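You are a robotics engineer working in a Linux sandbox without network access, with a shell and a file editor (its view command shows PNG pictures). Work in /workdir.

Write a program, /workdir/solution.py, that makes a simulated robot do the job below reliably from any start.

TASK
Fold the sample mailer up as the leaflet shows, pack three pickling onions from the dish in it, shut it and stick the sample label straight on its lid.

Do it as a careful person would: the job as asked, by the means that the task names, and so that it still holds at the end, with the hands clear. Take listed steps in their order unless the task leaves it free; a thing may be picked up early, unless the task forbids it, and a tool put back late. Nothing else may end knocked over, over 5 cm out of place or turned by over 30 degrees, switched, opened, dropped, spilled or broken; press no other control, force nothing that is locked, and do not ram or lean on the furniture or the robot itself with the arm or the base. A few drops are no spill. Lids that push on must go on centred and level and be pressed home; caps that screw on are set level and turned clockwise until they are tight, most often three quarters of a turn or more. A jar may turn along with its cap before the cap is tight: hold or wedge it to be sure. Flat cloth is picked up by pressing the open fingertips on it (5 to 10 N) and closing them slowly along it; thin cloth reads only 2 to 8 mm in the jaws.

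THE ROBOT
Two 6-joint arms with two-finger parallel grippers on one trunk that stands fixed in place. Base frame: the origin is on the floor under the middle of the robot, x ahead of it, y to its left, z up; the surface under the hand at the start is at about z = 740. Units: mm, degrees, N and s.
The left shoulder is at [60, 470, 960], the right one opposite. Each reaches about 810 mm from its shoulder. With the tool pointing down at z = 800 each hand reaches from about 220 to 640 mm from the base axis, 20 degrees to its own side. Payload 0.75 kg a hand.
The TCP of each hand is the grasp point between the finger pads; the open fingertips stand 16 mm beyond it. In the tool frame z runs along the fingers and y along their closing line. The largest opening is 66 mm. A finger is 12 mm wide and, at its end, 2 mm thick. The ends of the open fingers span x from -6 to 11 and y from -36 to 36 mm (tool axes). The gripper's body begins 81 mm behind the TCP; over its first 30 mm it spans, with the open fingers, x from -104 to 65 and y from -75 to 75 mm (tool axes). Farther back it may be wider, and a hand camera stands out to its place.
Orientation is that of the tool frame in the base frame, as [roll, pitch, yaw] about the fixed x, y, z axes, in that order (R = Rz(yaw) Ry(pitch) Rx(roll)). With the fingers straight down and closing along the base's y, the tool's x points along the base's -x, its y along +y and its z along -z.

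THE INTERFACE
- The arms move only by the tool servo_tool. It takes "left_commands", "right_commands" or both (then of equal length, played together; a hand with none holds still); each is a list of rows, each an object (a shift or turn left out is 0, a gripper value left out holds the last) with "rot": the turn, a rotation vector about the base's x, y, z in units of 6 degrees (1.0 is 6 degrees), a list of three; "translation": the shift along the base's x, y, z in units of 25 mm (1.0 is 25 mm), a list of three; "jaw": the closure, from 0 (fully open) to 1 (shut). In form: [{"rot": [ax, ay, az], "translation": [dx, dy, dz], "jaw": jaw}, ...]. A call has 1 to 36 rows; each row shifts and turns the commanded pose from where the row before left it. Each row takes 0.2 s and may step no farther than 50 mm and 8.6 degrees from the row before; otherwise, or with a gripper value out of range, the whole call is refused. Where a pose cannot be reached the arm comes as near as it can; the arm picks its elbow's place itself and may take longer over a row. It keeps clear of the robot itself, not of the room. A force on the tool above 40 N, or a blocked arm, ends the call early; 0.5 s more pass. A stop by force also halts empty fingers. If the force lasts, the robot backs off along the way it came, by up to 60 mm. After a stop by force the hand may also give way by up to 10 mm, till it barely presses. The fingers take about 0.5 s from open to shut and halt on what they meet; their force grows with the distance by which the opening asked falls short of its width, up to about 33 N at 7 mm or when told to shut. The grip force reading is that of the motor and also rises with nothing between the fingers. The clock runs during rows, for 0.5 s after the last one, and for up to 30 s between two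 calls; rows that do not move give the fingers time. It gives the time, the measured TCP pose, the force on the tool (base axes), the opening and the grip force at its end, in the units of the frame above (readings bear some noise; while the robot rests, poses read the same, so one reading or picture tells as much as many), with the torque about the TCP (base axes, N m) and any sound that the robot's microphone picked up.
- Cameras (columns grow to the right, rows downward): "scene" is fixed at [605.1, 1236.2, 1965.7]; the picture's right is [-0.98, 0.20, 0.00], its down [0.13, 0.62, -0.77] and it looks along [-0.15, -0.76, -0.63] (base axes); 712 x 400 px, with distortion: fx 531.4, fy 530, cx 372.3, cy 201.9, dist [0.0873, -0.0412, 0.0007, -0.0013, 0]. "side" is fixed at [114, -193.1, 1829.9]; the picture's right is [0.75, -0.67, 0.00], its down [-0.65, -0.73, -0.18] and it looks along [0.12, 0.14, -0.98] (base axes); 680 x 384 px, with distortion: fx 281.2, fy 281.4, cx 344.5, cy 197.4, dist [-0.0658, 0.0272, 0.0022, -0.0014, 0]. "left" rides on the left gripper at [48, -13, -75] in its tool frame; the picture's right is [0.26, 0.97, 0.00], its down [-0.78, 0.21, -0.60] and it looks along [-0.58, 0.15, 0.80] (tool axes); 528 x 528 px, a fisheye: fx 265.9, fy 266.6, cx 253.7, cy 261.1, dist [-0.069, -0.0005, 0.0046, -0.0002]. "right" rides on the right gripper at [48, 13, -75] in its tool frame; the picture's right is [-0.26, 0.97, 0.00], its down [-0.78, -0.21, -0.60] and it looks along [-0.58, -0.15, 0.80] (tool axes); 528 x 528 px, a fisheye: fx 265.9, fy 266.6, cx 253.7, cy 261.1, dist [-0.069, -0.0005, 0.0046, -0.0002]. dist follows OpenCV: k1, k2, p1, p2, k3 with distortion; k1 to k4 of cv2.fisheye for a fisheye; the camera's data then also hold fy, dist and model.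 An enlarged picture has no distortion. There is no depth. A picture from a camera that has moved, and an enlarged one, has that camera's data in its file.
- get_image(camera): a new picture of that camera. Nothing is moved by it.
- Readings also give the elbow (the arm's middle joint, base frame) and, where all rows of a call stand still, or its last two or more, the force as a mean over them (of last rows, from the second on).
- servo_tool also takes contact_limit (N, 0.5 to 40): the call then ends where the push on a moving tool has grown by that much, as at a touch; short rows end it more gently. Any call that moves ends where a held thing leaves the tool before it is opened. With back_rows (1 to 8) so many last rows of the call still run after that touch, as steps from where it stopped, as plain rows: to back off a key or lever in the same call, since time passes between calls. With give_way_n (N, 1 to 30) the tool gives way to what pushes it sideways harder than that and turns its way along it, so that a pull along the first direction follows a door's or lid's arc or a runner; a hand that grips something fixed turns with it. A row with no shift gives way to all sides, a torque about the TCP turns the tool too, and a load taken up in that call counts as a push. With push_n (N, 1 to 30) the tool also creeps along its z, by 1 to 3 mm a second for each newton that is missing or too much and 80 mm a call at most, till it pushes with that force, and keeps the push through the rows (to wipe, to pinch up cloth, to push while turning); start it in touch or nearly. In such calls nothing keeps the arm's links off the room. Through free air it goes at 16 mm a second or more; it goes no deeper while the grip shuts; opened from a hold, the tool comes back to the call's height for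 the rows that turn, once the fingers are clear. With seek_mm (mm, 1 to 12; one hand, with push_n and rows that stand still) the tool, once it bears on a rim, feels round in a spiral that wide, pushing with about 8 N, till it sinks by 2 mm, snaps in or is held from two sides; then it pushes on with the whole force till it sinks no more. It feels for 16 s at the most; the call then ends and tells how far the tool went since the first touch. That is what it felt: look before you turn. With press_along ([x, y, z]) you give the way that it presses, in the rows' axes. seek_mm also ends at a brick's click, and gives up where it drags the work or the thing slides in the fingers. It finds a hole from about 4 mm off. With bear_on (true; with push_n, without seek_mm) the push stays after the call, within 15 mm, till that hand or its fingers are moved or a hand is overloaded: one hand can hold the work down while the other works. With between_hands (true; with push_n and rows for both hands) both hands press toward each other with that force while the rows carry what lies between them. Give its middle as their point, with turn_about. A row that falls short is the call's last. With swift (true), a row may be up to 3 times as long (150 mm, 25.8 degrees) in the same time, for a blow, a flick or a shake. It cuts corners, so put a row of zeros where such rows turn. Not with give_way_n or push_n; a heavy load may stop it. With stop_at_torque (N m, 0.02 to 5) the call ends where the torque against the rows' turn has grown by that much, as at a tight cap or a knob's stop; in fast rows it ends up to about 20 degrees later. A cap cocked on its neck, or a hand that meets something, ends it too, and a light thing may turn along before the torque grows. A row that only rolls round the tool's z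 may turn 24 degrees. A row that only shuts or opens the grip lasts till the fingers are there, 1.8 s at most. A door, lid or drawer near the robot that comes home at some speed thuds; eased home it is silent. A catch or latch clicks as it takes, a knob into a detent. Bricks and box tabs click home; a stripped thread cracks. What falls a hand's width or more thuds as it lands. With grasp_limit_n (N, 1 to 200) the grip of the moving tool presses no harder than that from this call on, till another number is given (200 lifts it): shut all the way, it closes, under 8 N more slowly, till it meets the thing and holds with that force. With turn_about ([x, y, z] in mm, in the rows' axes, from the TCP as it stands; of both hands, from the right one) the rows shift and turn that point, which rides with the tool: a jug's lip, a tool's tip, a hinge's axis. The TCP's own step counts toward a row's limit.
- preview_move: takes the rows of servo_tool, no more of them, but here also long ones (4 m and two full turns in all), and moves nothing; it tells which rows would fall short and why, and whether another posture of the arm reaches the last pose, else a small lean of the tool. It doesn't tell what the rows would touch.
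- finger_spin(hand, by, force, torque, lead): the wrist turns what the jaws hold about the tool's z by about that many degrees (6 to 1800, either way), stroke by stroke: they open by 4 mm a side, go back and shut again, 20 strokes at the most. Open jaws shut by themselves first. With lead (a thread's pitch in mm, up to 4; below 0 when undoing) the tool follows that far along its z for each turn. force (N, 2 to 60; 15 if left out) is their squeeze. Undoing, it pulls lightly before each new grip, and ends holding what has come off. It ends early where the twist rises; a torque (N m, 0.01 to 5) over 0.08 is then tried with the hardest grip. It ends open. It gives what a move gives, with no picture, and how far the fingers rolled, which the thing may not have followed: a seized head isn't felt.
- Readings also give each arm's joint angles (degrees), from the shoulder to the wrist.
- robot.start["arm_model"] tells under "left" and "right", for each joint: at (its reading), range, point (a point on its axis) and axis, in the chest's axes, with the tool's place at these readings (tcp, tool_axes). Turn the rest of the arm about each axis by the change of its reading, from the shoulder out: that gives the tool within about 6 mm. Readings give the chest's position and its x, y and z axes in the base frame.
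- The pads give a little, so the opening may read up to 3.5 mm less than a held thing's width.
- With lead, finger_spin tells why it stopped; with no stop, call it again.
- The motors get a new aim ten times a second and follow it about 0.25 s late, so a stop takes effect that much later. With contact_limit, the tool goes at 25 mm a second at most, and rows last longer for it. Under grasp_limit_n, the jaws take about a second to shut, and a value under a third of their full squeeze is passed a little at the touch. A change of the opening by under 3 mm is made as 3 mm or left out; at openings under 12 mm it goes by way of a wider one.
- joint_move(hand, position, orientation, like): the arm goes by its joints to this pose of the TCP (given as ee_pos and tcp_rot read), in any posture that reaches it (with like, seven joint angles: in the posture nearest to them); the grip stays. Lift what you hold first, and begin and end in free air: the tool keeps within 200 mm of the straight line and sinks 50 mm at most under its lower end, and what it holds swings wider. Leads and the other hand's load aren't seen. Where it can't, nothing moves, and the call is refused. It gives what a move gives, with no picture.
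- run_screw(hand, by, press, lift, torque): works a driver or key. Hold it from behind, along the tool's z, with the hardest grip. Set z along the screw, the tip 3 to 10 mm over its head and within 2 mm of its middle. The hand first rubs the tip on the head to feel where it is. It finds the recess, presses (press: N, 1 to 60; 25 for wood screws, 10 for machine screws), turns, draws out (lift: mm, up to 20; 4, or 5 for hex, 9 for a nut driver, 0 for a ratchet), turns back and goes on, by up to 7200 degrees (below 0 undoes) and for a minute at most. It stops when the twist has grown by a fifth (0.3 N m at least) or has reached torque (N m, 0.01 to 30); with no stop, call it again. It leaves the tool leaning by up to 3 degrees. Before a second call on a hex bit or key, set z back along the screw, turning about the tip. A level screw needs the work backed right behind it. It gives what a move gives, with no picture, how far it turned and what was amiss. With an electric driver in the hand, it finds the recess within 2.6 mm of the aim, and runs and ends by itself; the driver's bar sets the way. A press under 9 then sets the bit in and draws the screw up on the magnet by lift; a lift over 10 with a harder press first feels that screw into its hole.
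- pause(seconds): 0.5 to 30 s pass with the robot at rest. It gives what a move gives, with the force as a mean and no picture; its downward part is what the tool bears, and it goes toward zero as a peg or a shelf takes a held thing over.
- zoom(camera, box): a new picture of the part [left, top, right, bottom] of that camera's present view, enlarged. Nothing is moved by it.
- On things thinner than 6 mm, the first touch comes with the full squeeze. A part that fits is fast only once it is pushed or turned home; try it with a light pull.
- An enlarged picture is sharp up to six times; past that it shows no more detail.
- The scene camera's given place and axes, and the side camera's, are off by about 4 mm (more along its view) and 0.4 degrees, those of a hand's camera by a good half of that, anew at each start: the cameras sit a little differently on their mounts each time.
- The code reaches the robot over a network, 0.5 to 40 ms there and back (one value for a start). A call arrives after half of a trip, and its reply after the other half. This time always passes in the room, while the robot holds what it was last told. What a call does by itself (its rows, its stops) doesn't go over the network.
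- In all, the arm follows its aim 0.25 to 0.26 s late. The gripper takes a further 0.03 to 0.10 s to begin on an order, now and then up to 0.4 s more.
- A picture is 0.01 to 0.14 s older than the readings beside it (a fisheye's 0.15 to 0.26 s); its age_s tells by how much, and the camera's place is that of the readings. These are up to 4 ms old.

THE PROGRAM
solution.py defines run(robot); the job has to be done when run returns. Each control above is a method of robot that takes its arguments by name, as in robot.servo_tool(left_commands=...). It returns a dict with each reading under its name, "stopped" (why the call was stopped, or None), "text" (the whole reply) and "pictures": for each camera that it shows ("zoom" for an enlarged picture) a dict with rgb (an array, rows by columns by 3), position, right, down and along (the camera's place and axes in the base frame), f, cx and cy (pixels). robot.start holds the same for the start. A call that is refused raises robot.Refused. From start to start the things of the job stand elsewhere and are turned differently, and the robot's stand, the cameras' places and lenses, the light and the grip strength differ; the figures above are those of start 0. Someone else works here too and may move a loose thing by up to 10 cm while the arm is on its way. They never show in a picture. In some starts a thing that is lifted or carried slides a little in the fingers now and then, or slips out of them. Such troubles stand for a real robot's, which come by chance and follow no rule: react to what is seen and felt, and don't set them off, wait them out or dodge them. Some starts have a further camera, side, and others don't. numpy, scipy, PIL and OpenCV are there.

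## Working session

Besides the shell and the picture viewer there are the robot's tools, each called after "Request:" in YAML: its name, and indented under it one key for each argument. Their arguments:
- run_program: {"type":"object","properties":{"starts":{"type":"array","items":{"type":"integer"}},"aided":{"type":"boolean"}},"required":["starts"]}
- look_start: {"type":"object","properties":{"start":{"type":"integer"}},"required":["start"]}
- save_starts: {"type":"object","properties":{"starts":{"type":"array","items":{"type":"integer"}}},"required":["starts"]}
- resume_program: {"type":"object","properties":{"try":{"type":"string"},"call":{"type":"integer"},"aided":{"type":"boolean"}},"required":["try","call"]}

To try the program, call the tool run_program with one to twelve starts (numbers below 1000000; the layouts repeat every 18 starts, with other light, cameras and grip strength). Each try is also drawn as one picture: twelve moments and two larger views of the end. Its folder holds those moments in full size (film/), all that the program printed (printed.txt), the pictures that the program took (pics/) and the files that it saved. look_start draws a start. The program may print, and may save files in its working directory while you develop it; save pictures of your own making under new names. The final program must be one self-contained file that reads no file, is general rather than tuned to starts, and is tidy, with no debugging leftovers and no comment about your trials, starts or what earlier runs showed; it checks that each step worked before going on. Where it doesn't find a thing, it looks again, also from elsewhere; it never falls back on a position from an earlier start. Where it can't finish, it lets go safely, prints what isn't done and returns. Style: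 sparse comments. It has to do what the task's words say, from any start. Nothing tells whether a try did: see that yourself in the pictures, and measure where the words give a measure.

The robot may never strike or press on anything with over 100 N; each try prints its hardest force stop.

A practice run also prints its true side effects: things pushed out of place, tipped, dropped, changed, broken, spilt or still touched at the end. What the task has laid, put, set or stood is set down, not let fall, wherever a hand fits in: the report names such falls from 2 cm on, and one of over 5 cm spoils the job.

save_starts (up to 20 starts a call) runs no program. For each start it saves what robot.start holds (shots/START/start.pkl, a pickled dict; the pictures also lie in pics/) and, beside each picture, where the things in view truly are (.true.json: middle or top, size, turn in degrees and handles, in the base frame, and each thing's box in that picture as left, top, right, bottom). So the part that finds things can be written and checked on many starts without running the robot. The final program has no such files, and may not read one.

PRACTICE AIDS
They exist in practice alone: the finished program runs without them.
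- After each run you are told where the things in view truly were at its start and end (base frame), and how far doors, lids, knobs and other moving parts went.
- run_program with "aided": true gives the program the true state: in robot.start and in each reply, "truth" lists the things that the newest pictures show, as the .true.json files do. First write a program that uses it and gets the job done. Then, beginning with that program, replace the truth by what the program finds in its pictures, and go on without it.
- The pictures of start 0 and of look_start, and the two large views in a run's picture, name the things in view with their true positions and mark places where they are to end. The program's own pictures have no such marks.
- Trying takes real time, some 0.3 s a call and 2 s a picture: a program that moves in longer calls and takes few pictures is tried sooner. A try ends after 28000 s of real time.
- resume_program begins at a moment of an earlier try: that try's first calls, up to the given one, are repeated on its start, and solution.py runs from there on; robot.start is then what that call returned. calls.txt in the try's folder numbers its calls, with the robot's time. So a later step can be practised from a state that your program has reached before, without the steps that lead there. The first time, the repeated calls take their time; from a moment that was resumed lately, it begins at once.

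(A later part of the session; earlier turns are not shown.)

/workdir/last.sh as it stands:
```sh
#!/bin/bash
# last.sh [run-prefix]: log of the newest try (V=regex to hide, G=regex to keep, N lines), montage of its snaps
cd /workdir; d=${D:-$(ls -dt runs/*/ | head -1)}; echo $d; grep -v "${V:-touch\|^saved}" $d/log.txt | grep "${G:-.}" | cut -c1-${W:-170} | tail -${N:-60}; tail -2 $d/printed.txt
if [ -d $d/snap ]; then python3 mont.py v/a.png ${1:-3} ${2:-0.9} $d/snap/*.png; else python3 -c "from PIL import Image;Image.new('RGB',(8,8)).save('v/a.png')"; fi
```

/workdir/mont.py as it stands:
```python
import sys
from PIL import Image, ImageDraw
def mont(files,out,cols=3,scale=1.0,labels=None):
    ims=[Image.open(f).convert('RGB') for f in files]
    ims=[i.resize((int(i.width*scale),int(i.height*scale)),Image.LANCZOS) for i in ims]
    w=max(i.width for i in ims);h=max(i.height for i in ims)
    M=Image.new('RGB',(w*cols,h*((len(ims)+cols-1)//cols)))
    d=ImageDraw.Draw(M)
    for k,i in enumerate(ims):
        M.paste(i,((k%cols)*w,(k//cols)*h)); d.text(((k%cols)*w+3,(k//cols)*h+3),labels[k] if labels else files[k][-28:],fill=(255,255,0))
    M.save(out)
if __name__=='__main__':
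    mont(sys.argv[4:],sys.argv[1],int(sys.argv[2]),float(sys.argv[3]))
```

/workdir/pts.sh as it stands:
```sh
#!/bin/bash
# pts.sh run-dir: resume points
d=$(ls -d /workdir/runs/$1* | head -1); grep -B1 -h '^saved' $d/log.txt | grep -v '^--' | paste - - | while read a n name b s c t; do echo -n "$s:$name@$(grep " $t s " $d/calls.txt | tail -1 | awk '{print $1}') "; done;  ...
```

```bash
cd /workdir && f(){ D=runs/$1 V="touch\|^saved\|confirm\|^bring\| bring " N=600 W=130 ./last.sh | sed -n "/$2/,\$p" | sed 's/ at \[[-0-9, ]*\] / /; s/err \[[^]]*\] sup/sup/' | head -$3; }; f 118_start40 side_wallL 24; echo; f 119_start18 side_wallR 48; ./pts.sh 119_start18 | grep -o 's[0-9]*:side_wallR@[0-9]*' | head -1
```

```text
== 9 side_wallL
wide o87 t35 i108 f89 b88 r:cam-lid 9 hands 28
pinch 21 o90 t43 i124 f89 b88 r:cam-lid 8 hands 32
pinch 8 g20 o90 t58 i122 f89 b88 r:cam-lid 8 hands 26
drag 9 [-1.6  3.4 18.3] [-1.6 -1.4 -2.7] o90 t60 i120 f89 b88 r:cam-lid 8 hands 26
drag 9 [-7.7 12.7 24.1] [-1.4 -1.2  1.2] o90 t60 i119 f89 b88 r:cam-lid 8 hands 26
drag 9 [-8.9 11.4 29.3] [-1.2 -1.1  5.1] o90 t61 i119 f89 b88 r:cam-lid 8 hands 26
eased 26 o90 t49 i118 f89 b88 r:cam-lid 8 hands 30
off o52 t19 i78 f89 b88 r:cam-lid 8
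up o84 t26 i85 f89 b88 r:cam-lid 9
ridge [-0.3  0.8 19.3] o83 t28 i101 f89 b88 r:cam-lid 9
look2 attempt [394 -80 -95] sup 448 front=88/nan~1 back=87/nan~0 outerL=50/51~1 topL=88/19 innerL=92/78
== 10 side_wallL
wide o87 t34 i111 f89 b87 hands 28
STOP stopped in row 2 (left hand): the held thing left the tool; the comman
pinch 22 o90 t45 i123 f89 b87 hands 30
pinch 8 g21 o90 t58 i121 f89 b87 hands 25
drag 8 [ 2.3 -4.2 17.5] [-2.  -2.6 -6.2] o90 t60 i120 f89 b87 hands 25
drag 8 [-5.3  9.9 21.8] [-2.  -2.4 -2.3] o90 t60 i119 f89 b87 hands 25
drag 9 [-5.3  5.2 27.9] [-1.9 -2.2  1.5] o90 t61 i119 f89 b87 hands 25
drag 9 [-10.5  13.6  32.5] [-2.1 -2.   4.6] o90 t61 i118 f89 b87 hands 25
eased 26 o90 t51 i120 f89 b87 hands 30
off o52 t20 i78 f89 b87 
up o84 t28 i85 f89 b86 

== 10 side_wallR
look53 side_wall [384  44 -90] sup 309 topL=88/94 innerL=92/87
    edge err [ 4.3 -0.5 -0.5] w 66.0 g 0.7 [390, 42, 742, -90, 0] outerL=90 innerL=87 topL=94 wingL=3
    seat err [2.8 1.5 0.5] w 58.5 g 2.9 [390, 43, 742, -89, 0] outerL=90 innerL=87 topL=94 wingL=3
    top 53 True err [ 7.   2.5 -2.4] w 53.2 g 2.5 [391, 43, 741, -89, 0] outerL=90 innerL=87 topL=94 innerR=13 topR=13 outerR=2 wi
    top err [ 2.1 -0.5 -4.6] w 13.9 g 1.2 [391, 43, 741, -89, 0] outerL=90 innerL=87 topL=94 innerR=18 topR=58 outerR=9 wingR=18
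look54 loosen [386  44 -89] sup 181 topR=5/25~5 innerR=28/5~6 topL=88/94 innerL=92/86
swept o71 t29 i5 l:lump-tuck 11
look55 loosen [390  46 -88] sup 133 front=89/88~2 back=86/88~1 outerR=34/nan~2 innerR=24/6~4 wingR=18/34 topL
out o31 t26 i6 f88 b88 
up o90 t0 i-8 f88 b88 
break o90 t17 i-11 f88 b88 
STOP stopped in row 7 (right hand): the force on the tool passed its limit 
STOP stopped in row 10 (right hand): the force on the tool passed its limit
wide o90 t27 i-8 f88 b88 l:lump-lid 9 r:cam-innerR 8
STOP stopped in row 4 (right hand): the force on the tool passed its limit 
pinch 38 o90 t33 i-10 f88 b88 l:lump-lid 11 r:cam-innerR 2
pinch 0 g21 o2 t159 i2 f88 b88 r:lump-lid 11
drag 0 [ 2.8 -0.5  9.9] [  6.2  -0.3 -11.7] o-0 t155 i23 f88 b88 r:lump-wingR 3
drag 0 [ 1.6  1.1 17.4] [ 6.6 -0.3 -9.2] o-0 t154 i26 f88 b88 r:lump-wingR 2
drag 0 [-3.1 -4.9 22.9] [ 6.6 -0.2 -5.3] o-0 t154 i26 f88 b88 r:lump-wingR 2
drag 0 [-6.5 -9.8 26.9] [ 6.6 -0.1 -2.3] o-0 t154 i26 f88 b88 r:lump-wingR 3
eased 26 o0 t154 i25 f88 b88 r:lump-wingR 5
off o0 t154 i25 f90 b88 
up o-0 t153 i19 f90 b88 
ridge [ 0.4 -0.3  6.7] o-0 t153 i19 f90 b88 
look56 attempt [369 -37 -89] sup 250 front=91/nan~2 back=81/nan~1 outerR=6/0~3 topR=88/154~6 innerR=56/19~8 w
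== 11 side_wallR
look58 side_wall [385  43 -90] sup 194 back=82/88 lid=0/-8 topL=88/93 backearL=84/90
    edge err [ 5.   2.  -0.1] w 66.0 g 0.3 [390, 42, 741, -90, 0] outerL=90 innerL=87 topL=93 topR=153 innerR=19 wingL=3
    seat err [-9.8 -4.8  2.2] w 25.0 g 0.1 [390, 42, 741, -90, 0] outerL=90 innerL=87 topL=93 topR=153 innerR=19 wingL=3
    top 0 False err [-6.2 -5.1 -1.5] w 0.0 g 15.1 [390, 42, 741, -90, 0] outerL=90 innerL=87 topL=93 topR=152 innerR=19 wingL=3
look59 loosen [386  43 -90] sup 151 topR=80/152~5 innerR=55/19~8 topL=88/93 backearL=84/90
swept o0 t152 i19 
look60 loosen [385  43 -90] sup 107 front=90/90~2 back=82/88~0 outerR=3/nan~4 innerR=45/9~7 wingR=18/72 topL=
out o12 t92 i9 f90 b88 
up o28 t102 i10 f90 b88 
break o12 t126 i11 f90 b88 
wide o-0 t155 i22 f90 b88 r:lump-wingR 1
pinch 21 o-3 t149 i28 f90 b88 r:lump-wingR 6
pinch 3 g26 o-4 t145 i32 f90 b88 r:lump-wingR 11 hands 34
drag 2 [ 3.6  6.9 11.9] [-5.2 -4.1 -3.1] o-0 t132 i47 f90 b88 r:lump-wingR 6 hands 36
drag 2 [ 0.5  1.  17. ] [-5.1 -3.8  0.4] o0 t131 i48 f90 b88 r:lump-wingR 5 hands 36
drag 2 [-0.4  2.2 24.1] [-6.8 -4.   4.3] o0 t136 i42 f90 b88 r:lump-wingR 5 hands 35
drag 2 [-5.1 -3.8 28. ] [-7.3 -4.1  7.3] o1 t138 i40 f90 b88 r:lump-wingR 5 hands 34
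eased 24 o-0 t123 i35 f90 b88 hands 36
off o-0 t123 i23 f90 b88 
up o8 t125 i28 f90 b88 
s10:side_wallR@769
```

```bash
cd /workdir && f(){ D=runs/$1 V="touch\|^saved\|confirm\|^bring\| bring " N=600 W=130 ./last.sh | sed -n "/$2/,\$p" | sed 's/ at \[[-0-9, ]*\] / /; s/err \[[^]]*\] sup/sup/' | head -$3; }; f 119_start41 side_wallR 36; ./pts.sh 119_start41 | grep -o 's[0-9]*:side_wallR@[0-9]*' | head -1
```

```text
== 7 side_wallR
look41 side_wall [386  27 -90] sup 419 topL=-0/94 innerL=92/87 backearL=82/90
    edge err [ 3.1  1.5 -0.2] w 66.1 g 0.2 [385, 24, 742, -90, 0] outerL=90 innerL=87 topL=94
    seat err [ 3.   2.1 -0.6] w 58.5 g 3.5 [385, 25, 742, -90, 0] outerL=90 innerL=87 topL=94
    top 52 True err [ 7.6  2.8 -4.1] w 52.8 g 3.1 [385, 25, 741, -90, 0] outerL=90 innerL=87 topL=94 innerR=12 topR=13 outerR=2
    top err [ 4.1 -1.9 -6.2] w 17.5 g 1.1 [385, 25, 741, -90, 0] outerL=90 innerL=87 topL=94 innerR=54 topR=20 outerR=11
look42 loosen [386  29 -90] sup 349 topR=0/5~5 innerR=35/23~6 topL=-0/94 innerL=92/86 backearL=82/90
swept o77 t12 i34 
look43 loosen [387  28 -90] sup 384 front=89/88~1 back=88/88~0 outerR=34/nan~1 innerR=30/24~2 topL=-0/94 inne
out o34 t7 i24 f88 b88 
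up o90 t10 i24 f88 b88 
break o91 t30 i24 f88 b88 
STOP stopped in row 8 (right hand): the force on the tool passed its limit 
STOP stopped in row 10 (right hand): the force on the tool passed its limit
wide o90 t16 i24 f88 b88 l:lump-tuck 10
STOP stopped in row 4 (right hand): the force on the tool passed its limit 
pinch 38 o90 t14 i23 f88 b88 l:lump-lid 11 r:cam-innerR 12
pinch 0 g18 o90 t26 i26 f88 b88 l:lump-lid 10 r:rail-innerR -0
drag 0 [ 1.  -2.7  7.3] [ 15.7  -1.4 -18.3] o90 t24 i42 f88 b88 l:lump-lid 10 r:rail-innerR -6
drag 0 [-3.2 -8.4 15.3] [ 15.5  -1.4 -14.7] o90 t24 i42 f88 b88 l:lump-lid 10 r:rail-innerR -6
drag 0 [ -7.6 -15.2  20.8] [ 15.5  -1.3 -10.8] o90 t24 i42 f88 b88 l:lump-lid 10 r:rail-innerR -6
drag 0 [-10.  -18.6  27.2] [15.4 -1.2 -7.8] o91 t25 i42 f88 b88 l:lump-lid 10 r:rail-innerR -6
eased 26 o91 t17 i42 f88 b88 r:rail-innerR -5
off o73 t11 i23 f88 b88 
up o56 t-5 i8 f88 b88 r:cam-innerR -6
ridge [ 1.3 -0.9  4.6] o33 t5 i29 f88 b88 r:rail-innerR -10
look44 attempt [369 -36 -90] sup 316 front=88/nan~1 back=88/nan~0 outerR=86/46~3 topR=88/1~8 innerR=77/19~8 t
== 8 side_wallR
look46 side_wall [386  27 -90] sup 259 innerR=77/19 topL=-0/93 backearL=82/90 frontearL=83/90
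wide o69 t-0 i79 f88 b88 r:rail-innerR 5
pinch 50 o63 t7 i82 f88 b88 r:rail-innerR 7
pinch 50 g19 o62 t11 i82 f88 b88 r:rail-innerR 9
pinch 50 g30 o63 t10 i82 f88 b88 r:rail-innerR 9
pinch 50 g30 o63 t10 i82 f88 b88 r:rail-innerR 9
drag 50 [-2.3 -4.4 13.2] [  9.1   0.7 -11. ] o58 t13 i87 f88 b88 r:rail-innerR 7
drag 50 [-2.2 -6.7 13. ] [ 11.7   0.4 -12.1] o55 t12 i94 f88 b88 r:rail-innerR 7
s7:side_wallR@578
```

```bash
cd /workdir && ls && wc -l src/*.py exp/dev.py exp/e36.py && cat mk.sh && cat exp/e36.py
```

```text
clr.py
dbg.py
dry.py
env.py
exp
geo.py
last.sh
lay.py
lib.py
mk.sh
mont.py
pics
plan_all.py
pts.sh
runs
shots
sim2.py
solution.py
src
src_ctx6
src_ctx7
start0
summ.py
t.py
t1.py
tlab.py
v
    81 src/a_head.py
    68 src/b_cam.py
    91 src/c_model.py
   254 src/d_fit.py
    82 src/d_things.py
   223 src/e_arm.py
   118 src/f_rig.py
   292 src/g_job.py
   320 src/h_fold.py
   173 src/i_pack.py
    92 src/j_label.py
   166 src/k_run.py
   165 exp/dev.py
    19 exp/e36.py
  2144 total
#!/bin/bash
cd /workdir; cat src/*.py "$@" > solution.py; cat src/*.py > lib.py; python3 -c "import ast;ast.parse(open('solution.py').read())"

_run=run
def run(robot):
    if robot.start['time']<1: return _run(robot)
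    import glob
    t=robot.start['time']
    for p in glob.glob('/workdir/runs/%s*/s*.pkl'%RUN):
        log0=open(os.path.dirname(p)+'/log.txt').read()
        if 'saved %s t %s\n'%(os.path.basename(p)[:-4],round(t,1)) in log0: break
    else: raise Exception('no pkl for %s'%t)
    job=load(robot,p,Job);log(p)
    try: experiment(job)
    except Failed as e: log('GAVE UP',e,trace())
    finish(job)
RUN='117'
def experiment(job):
    job.expect(topL=20,innerL=76)
    walls = {"front": (60, 95), "back": (60, 95)}
    job.attempt(partial(job.side_wall,-1),lambda:-1 in job.clicked,None,2,**walls,outerL=(0,95))
```

```bash
cd /workdir && cat src/a_head.py src/e_arm.py src/f_rig.py
```

```text
"""Fold the sample mailer, pack three onions in it, shut it and label it."""
import re
from contextlib import suppress
from functools import partial

import cv2
import numpy as np
from scipy import ndimage
from scipy.optimize import least_squares
from scipy.sparse.csgraph import dijkstra
from scipy.spatial.transform import Rotation, Slerp

TABLE = 740.0
X, Y, Z = np.eye(3)


class Failed(Exception):
    pass


class OutOfReach(Failed):
    pass


class Moved(Failed):
    pass


def vec(*a):
    return np.array(a, float)


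def unit(v):
    v = np.asarray(v, float)
    return v / np.linalg.norm(v)


def turn(axis, degrees):
    return Rotation.from_rotvec(unit(axis) * np.radians(degrees)).as_matrix()


def rotvec(R):
    return np.degrees(Rotation.from_matrix(R).as_rotvec())


def from_rotvec(v):
    return Rotation.from_rotvec(np.radians(v)).as_matrix()


def pose(R=np.eye(3), p=(0, 0, 0)):
    T = np.eye(4)
    T[:3, :3], T[:3, 3] = R, p
    return T


def apply(T, P):
    return np.asarray(P, float) @ T[:3, :3].T + T[:3, 3]


def inv(T):
    return pose(T[:3, :3].T, -T[:3, :3].T @ T[:3, 3])


def wrap(a):
    return (a + 180) % 360 - 180


def sin(a):
    return np.sin(np.radians(a))


def cos(a):
    return np.cos(np.radians(a))


def aim(z, x):
    """Tool axes with the fingers along z and the camera's side toward x."""
    z = unit(z)
    x = unit(x - np.dot(x, z) * z)
    return np.column_stack([x, np.cross(z, x), z])


JOINTS = (0, 1, 3, 4, 5, 6)
STIFFNESS = vec(1.3, 4.0, 4.5, 0.7, 2.6, 0.15)  # N m a degree


class FixedCamera:
    """A room camera's error of place and aim."""

    def __init__(self):
        self.errors, self.white = np.zeros(6), None
        self.spread = np.diag(np.repeat([5.0, 0.4], 3) ** 2)

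    def state(self):
        return None

    def camera(self, given, state):
        T = shifted(given, self.errors)
        return T, T[:3, 3], np.eye(6)


class Hand:
    """One arm: its readings, its last command, and the model of where it truly is."""

    def __init__(self, name, start):
        self.name, self.side = name, 1 if name == "left" else -1
        model = start["arm_model"][name]
        chest = vec(*start["chest position"])
        self.at = np.array(model["at"])[list(JOINTS)]
        self.range = np.array(model["range"])[list(JOINTS)]
        self.points = np.array(model["point"])[list(JOINTS)] + chest
        self.axes = np.array([unit(model["axis"][j]) for j in JOINTS])
        axes = Rotation.from_matrix(np.array(model["tool_axes"]).T).as_matrix()
        self.home = pose(axes, model["tcp"] + chest)
        self.update(start)
        self.jaw = 0.0
        # A joint rests short of its command: by its play in the way it last went, and by its sag.
        self.lag = vec(0.18, 0.7, 0.4, 0.16, 0.18, 0.12, 0.66, 0.53, 0.38, 0.38, 0.2, 0.7, 0.4)
        self.lag_spread = np.diag(np.r_[np.zeros(6), 0.03 + 0.12 * self.lag] ** 2)
        self.restart()
        # Joint offsets, then the shift and turn of the camera on its mount.
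        self.errors, self.white = np.zeros(12), None
        self.spread = np.diag(vec(0.6, 0.8, 0.8, 2.5, 2.5, 3.5, 2.5, 2.5, 2.5, 0.25, 0.25, 0.25) ** 2)
        self.local = np.zeros(6)

    def update(self, reply):
        n = self.name
        R = Rotation.from_euler("xyz", reply[n + "_tcp_rot"], degrees=True).as_matrix()
        self.read = pose(R, reply[n + "_ee_pos"])
        self.q = np.array(reply[n + "_joint angles"], float)[list(JOINTS)]
        self.force = vec(*reply[n + "_ft_force"])
        self.width = reply[n + "_gripper_width"]

    def restart(self):
        """At the start and after a stop, the command is the one that keeps the arm where it is."""
        self.goal, self.bend, self.lean, self.push = self.q.copy(), np.zeros(6), np.zeros(6), np.zeros(3)
        self.command = self.chain(self.q + self.lag_terms(self.q) @ self.lag)[0]
        self.lag_spread[:6, :6] += np.diag([2, 2, 3, 0.8, 0.5, 0.2]) ** 2

    def step(self, q, jaw, push):
        """The servo row that brings the arm to these joint angles, pushing with that force."""
        bend = self.deflection(q, push)
        self.lean = np.clip(self.lean + (q + bend - self.goal - self.bend) / 0.15, -1, 1)
        self.goal, self.bend, self.jaw, self.push = q, bend, jaw, push
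        d = difference(self.chain(q + bend + self.lag_terms(q) @ self.lag)[0], self.command)
        d /= max(1, np.linalg.norm(d[:3]) / 49, np.linalg.norm(d[3:]) / 8.5)
        self.command = shifted(self.command, d)
        return {"translation": (d[:3] / 25).tolist(), "rot": (d[3:] / 6).tolist(), "jaw": float(jaw)}

    def lag_terms(self, q):
        T, axes, points = self.chain(q)
        weight = T[:3, 3] - 120 * T[:3, 2]
        levers = ((1, (weight - points[1]) / 400), (2, (weight - points[2]) / 300),
                  (1, (points[2] - points[1]) / 300), (3, T[:3, 2]), (4, T[:3, 2]))
        A = np.hstack([np.diag(self.lean), np.zeros((6, 7))])
        for k, (j, lever) in enumerate(levers):
            A[j, 6 + k] = axes[j] @ np.cross(lever, Z)
        for j in (1, 2):
            A[j, 10 + j] = self.lean[j] * (abs(A[j, 5 + j]) - 1)
        return A

    def learn_lag(self, drift):
        """Refines the lag, and where the command really lies, from a hand at rest in free air."""
        J, P = self.jacobian(self.q)[1], self.lag_spread
        P[:3, :3] += np.eye(3) * drift ** 2
        H = np.hstack([-np.eye(6), J @ self.lag_terms(self.q)])
        H[3:, 3:6] = -self.read[:3, :3]
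        noise = J @ np.diag((0.25 + self.lag[:6] * (1 - np.abs(self.lean))) ** 2) @ J.T + 0.01 * np.eye(6)
        gain = P @ H.T @ np.linalg.inv(H @ P @ H.T + noise)
        step = gain @ (difference(self.command, self.read) - H[:, 6:] @ self.lag)
        self.lag_spread = P - gain @ H @ P
        self.lag = self.lag + step[6:]
        self.command = shifted(self.command, np.r_[step[:3], self.read[:3, :3] @ step[3:6]])

    def chain(self, q):
        """Tool pose, and each joint's axis and point, at these joint angles."""
        T, axes, points = np.eye(4), [], []
        turns = Rotation.from_rotvec(self.axes * np.radians(q - self.at)[:, None]).as_matrix()
        for R, a, p in zip(turns, self.axes, self.points):
            axes.append(T[:3, :3] @ a)
            points.append(apply(T, p))
            T = T @ pose(R, p - R @ p)
        return T @ self.home, np.array(axes), np.array(points)

    def jacobian(self, q):
        T, axes, points = self.chain(q)
        return T, np.vstack([np.radians(np.cross(axes, T[:3, 3] - points)).T, axes.T])

    def state(self):
        return self.q.copy(), self.read.copy()

    def corrected(self, q, read):
        return self.chain(q + self.errors[:6])[0] @ inv(self.chain(q)[0]) @ read

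    def camera(self, given, state):
        """True camera pose, the TCP, and how both change with each calibration error."""
        tool = self.corrected(*state)
        T = tool @ shifted(np.eye(4), self.errors[6:]) @ inv(state[1]) @ given
        J = self.jacobian(state[0] + self.errors[:6])[1]
        return T, tool[:3, 3], np.hstack([J, np.kron(np.eye(2), tool[:3, :3])])

    @property
    def T(self):
        """Where the tool truly is."""
        return shifted(self.corrected(self.q, self.read), self.local)

    @property
    def aimed(self):
        """Where the tool is meant to be."""
        return shifted(self.chain(self.goal + self.errors[:6])[0], self.local)

    def deflection(self, q, force):
        return np.degrees(self.jacobian(q)[1][:3].T @ force) / 1000 / STIFFNESS

    def solve(self, target, q, offset=0.0):
        """Joint angles near q that give this pose, and by how much they miss it."""
        scale = vec(1, 1, 1, 3, 3, 3)
        for _ in range(30):
            T, J = self.jacobian(q)
            e = difference(target, T) * scale
            if np.abs(e).max() < 0.05:
                break
            J = J * scale[:, None]
            step = np.linalg.solve(J.T @ J + 0.01 * np.eye(6), J.T @ e)
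            q = np.clip(q + step / max(1, np.abs(step).max() / 15), *(self.range.T + [[3], [-3]] + offset))
        return q, np.abs(e).max()

    def posture(self, target):
        """Joint angles for a pose, with the elbow up and the wrist bent down."""
        for roll in (0, 110, -110):
            q, miss = self.solve(shifted(target, -self.local), vec(40, 20, 80, 0, 70, roll), self.errors[:6])
            if miss < 1.5 and q[4] > 0:
                return q - self.errors[:6]
        raise OutOfReach(f"the {self.name} hand can't reach {np.round(target[:3, 3])}")

    def rows_between(self, a, b):
        poses = [self.chain(q)[0] for q in np.linspace(a, b, 7)]
        d = np.array([difference(A, B) for A, B in zip(poses, poses[1:])]) * 6
        return int(max(*np.linalg.norm(d[:, :3], axis=1) / 32, *np.linalg.norm(d[:, 3:], axis=1) / 7.5)) + 1

    def route(self, end, jaw, things):
        """Postures by way of which the gripper gets to `end` well clear of these points."""
        def room(q):
            return clearance(self.chain(q + self.errors[:6])[0], min(jaw, self.jaw), things)

        nodes = [self.goal, end]
        stops = [self.posture(pose(aim(-Z, -X), vec(1, self.side, 1) * at))[:3]
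                 for at in ((330, 260, 900), (290, 150, 900), (330, 330, 980), (300, 60, 960), (420, 300, 900))]
        for q in nodes[:2]:
            T = self.chain(q)[0]
            aside = [self.solve(shifted(T, d), q) for d in (45 * Z, 100 * Z, -60 * T[:3, 2], 70 * self.side * Y)]
            nodes += [p for p, miss in aside if miss < 1.5] + [np.r_[stop, q[3:]] for stop in stops]
        need = [min(25, room(q) - 2) for q in nodes[:2]] + [25] * len(nodes)
        cost = np.array([[3 + np.abs((a - b) * (1, 1, 1, 0.5, 0.5, 0.5)).max() for b in nodes] for a in nodes])
        checked = set()
        while True:
            towards, path = dijkstra(cost, indices=1, return_predecessors=True)[1], [0]
            while path[-1] != 1:
                path.append(towards[path[-1]])
            legs = {(min(leg), max(leg)) for leg in zip(path, path[1:])} - checked
            if not legs:
                return [nodes[k] for k in path[1:]]
            for i, j in legs:
                least = min(room(q) for q in np.linspace(nodes[i], nodes[j], 2 * self.rows_between(nodes[i], nodes[j]) + 1))
                cost[i, j] = cost[j, i] = cost[i, j] + 3 * max(0, min(need[i], need[j]) - least) ** 2 + 1e4 * (least <= 0)
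            checked |= legs


def hull(jaw):
    """The gripper as boxes in its tool frame: rail, camera, motor, wrist and three parts of the fingers."""
    half = 33 * (1 - jaw)
    return np.array([[(-25, -77, -112), (25, 77, -82)], [(40, -25, -100), (65, 25, -75)],
                     [(-104, -27, -150), (-30, 27, -105)], [(-35, -35, -235), (35, 35, -112)],
                     [(-27, -half - 38, -82), (31, half + 38, -45)], [(-20, -half - 25, -45), (24, half + 25, -15)],
                     [(-12, -half - 13, -15), (16, half + 13, 16)]], float)


def box_points(low, high, step=22):
    axes = [np.linspace(a, b, int((b - a) / step) + 2) for a, b in zip(low, high)]
    grid = np.stack(np.meshgrid(*axes), -1).reshape(-1, 3)
    return grid[np.any((grid == low) | (grid == high), 1)]


def clearance(T, jaw, points):
    """How near a gripper at this pose comes to the points or the table."""
    boxes = hull(jaw)
    q = apply(inv(T), points[np.linalg.norm(points - apply(T, -100 * Z), axis=1) < 200])[:, None]
    gaps = np.linalg.norm(np.maximum(np.maximum(boxes[:, 0] - q, q - boxes[:, 1]), 0), axis=2)
    return min(gaps.min(initial=50), T[2, 3] + (boxes * T[2, :3]).min(1).sum(1).min() - TABLE)


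def difference(A, B):
    return np.r_[A[:3, 3] - B[:3, 3], rotvec(A[:3, :3] @ B[:3, :3].T)]


def shifted(T, d):
    d = np.asarray(d, float)
    R = T[:3, :3] if len(d) == 3 else from_rotvec(d[3:]) @ T[:3, :3]
    return pose(R, T[:3, 3] + d[:3])


def between(A, B, t):
    return shifted(A, difference(B, A) * t)


class Rig:
    """Both arms and the cameras; poses given to it are true ones in the base frame."""

    def __init__(self, robot):
        self.robot = robot
        self.left, self.right = Hand("left", robot.start), Hand("right", robot.start)
        self.hands = (self.left, self.right)
        self.fixed = {n: View(p) for n, p in robot.start["pictures"].items() if n not in ("left", "right")}
        self.sources = {"left": self.left, "right": self.right, **{name: FixedCamera() for name in self.fixed}}
        self.reply, self.clicks = robot.start, 0

    def take(self, reply):
        self.reply = reply
        heard(reply)
        self.clicks += str(reply.get("heard")).count("click")
        for hand in self.hands:
            hand.update(reply)
        return reply

    def wait(self, seconds=0.5):
        self.take(self.robot.pause(seconds=seconds))

    def shot(self, camera, box=None):
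        if box is None:
            picture = seen(self.robot.get_image(camera=camera))["pictures"][camera]
        else:
            picture = seen(self.robot.zoom(camera=camera, box=[int(b) for b in box]))["pictures"]["zoom"]
        source = self.sources[camera]
        return Shot(picture, source, (0.8, 0.2) if source in self.hands else (0.3, 0.02))

    def close_ups(self, points, margin):
        """What each room camera shows of these points and that many mm around them."""
        shots = []
        for name, view in self.fixed.items():
            uv, size = view.project(points), view.rgb.shape[1::-1]
            pad = margin * view.f[0] / np.linalg.norm(points.mean(0) - view.T[:3, 3])
            low, high = np.clip([uv.min(0) - pad, uv.max(0) + pad], 0, size)
            if min(high - low) > 20:
                shots.append(self.shot(name, [*low, *high]))
        return shots

    def plan(self, paths, speed, spin):
        """Joint angles, jaw values and pushes, row by row, for paths played in step."""
        rows = {hand: [] for hand in paths}
        q = {h: h.goal + h.errors[:6] for h in paths}
        here = {h: (h.aimed, h.jaw, h.push) for h in paths}
        for k in range(max(len(path) for path in paths.values())):
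            goal = {}
            for hand, path in paths.items():
                step = path[min(k, len(path) - 1)]
                step = step if isinstance(step, tuple) else (step,)
                goal[hand] = [old if new is None else new for new, old in zip(step + (None, None), here[hand])]
            count = 1
            for hand in paths:
                d = difference(goal[hand][0], here[hand][0])
                count = max(count, np.linalg.norm(d[:3]) / speed, np.linalg.norm(d[3:]) / spin,
                            np.linalg.norm(goal[hand][2] - here[hand][2]) / 4)
            count = int(np.ceil(count - 1e-3))
            for hand in paths:
                (A, _, a), (B, jaw, b) = here[hand], goal[hand]
                for t in np.arange(1, count + 1) / count:
                    target = shifted(between(A, B, t), -hand.local)
                    q[hand], miss = hand.solve(target, q[hand], hand.errors[:6])
                    if miss > 1.5:
                        raise OutOfReach(f"the {hand.name} hand can't reach {np.round(target[:3, 3])} ({np.round(q[hand])})")
                    rows[hand].append((q[hand] - hand.errors[:6], jaw, a + (b - a) * t))
            here = goal
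        return rows

    def play(self, rows, **options):
        while count := min(36, len(next(iter(rows.values())))):
            commands = {hand.name + "_commands": [hand.step(*row) for row in path[:count]] for hand, path in rows.items()}
            stopped = self.take(self.robot.servo_tool(**commands, **options))["stopped"]
            if stopped:
                log("STOP", stopped[:70])
                rows = {h: rows.get(h) or [(h.goal, h.jaw, h.push)] * len(next(iter(rows.values()))) for h in self.hands}
                for hand in self.hands:
                    hand.restart()
                row = re.search(r"row (\d+).*held thing", stopped)
                if not row:
                    return stopped
                count = int(row[1]) - 1 if int(row[1]) > 1 else 0
            rows = {hand: path[count:] for hand, path in rows.items()}
        return None

    def move(self, paths, speed=30, spin=7, **options):
        """paths: hand -> poses, or (pose, jaw, push) with None for no change. Tells why it was stopped, if it was."""
        holders = {h: h.push for h in self.hands if h not in paths and h.push.any()}
        stopped = self.play(self.plan(paths, speed, spin), **options)
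        if stopped and holders:
            self.play(self.plan({h: [(h.aimed, None, 0.7 * push)] for h, push in holders.items()}, speed, spin))
        return stopped

    def swing(self, hand, postures, jaw):
        """Takes a hand through these joint angles, so that the wrist rolls the way it can."""
        rows = [(q, jaw, np.zeros(3)) for a, b in zip([hand.goal] + postures, postures)
                for q in np.linspace(a, b, hand.rows_between(a, b) + 1)[1:]]
        if stopped := self.play({hand: rows}):
            raise Failed(f"a hand met something on its way: {stopped}")

    def fly(self, paths, speed=30, spin=7, within=None):
        """A move through free air; with a tolerance, the hands are then trimmed to it."""
        rows = self.plan(paths, speed, spin)
        stopped = self.play({hand: path + path[-1:] for hand, path in rows.items()})
        for attempt in range(5):
            if stopped:
                raise Failed(f"a hand met something on its way: {stopped}")
            for hand in rows:
                hand.learn_lag(0.2 if attempt == 0 else 1.0)
            rows = {h: [(h.goal, h.jaw, h.push)] * 2 for h in rows
                    if within and attempt < 4 and np.linalg.norm(difference(h.aimed, h.T)[:3]) > within}
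            if not rows:
                return
            for hand in rows:
                off = hand.goal - hand.q
                hand.lean = np.where(np.abs(off) > 0.12, np.sign(off), hand.lean)
            stopped = self.play(rows)
```

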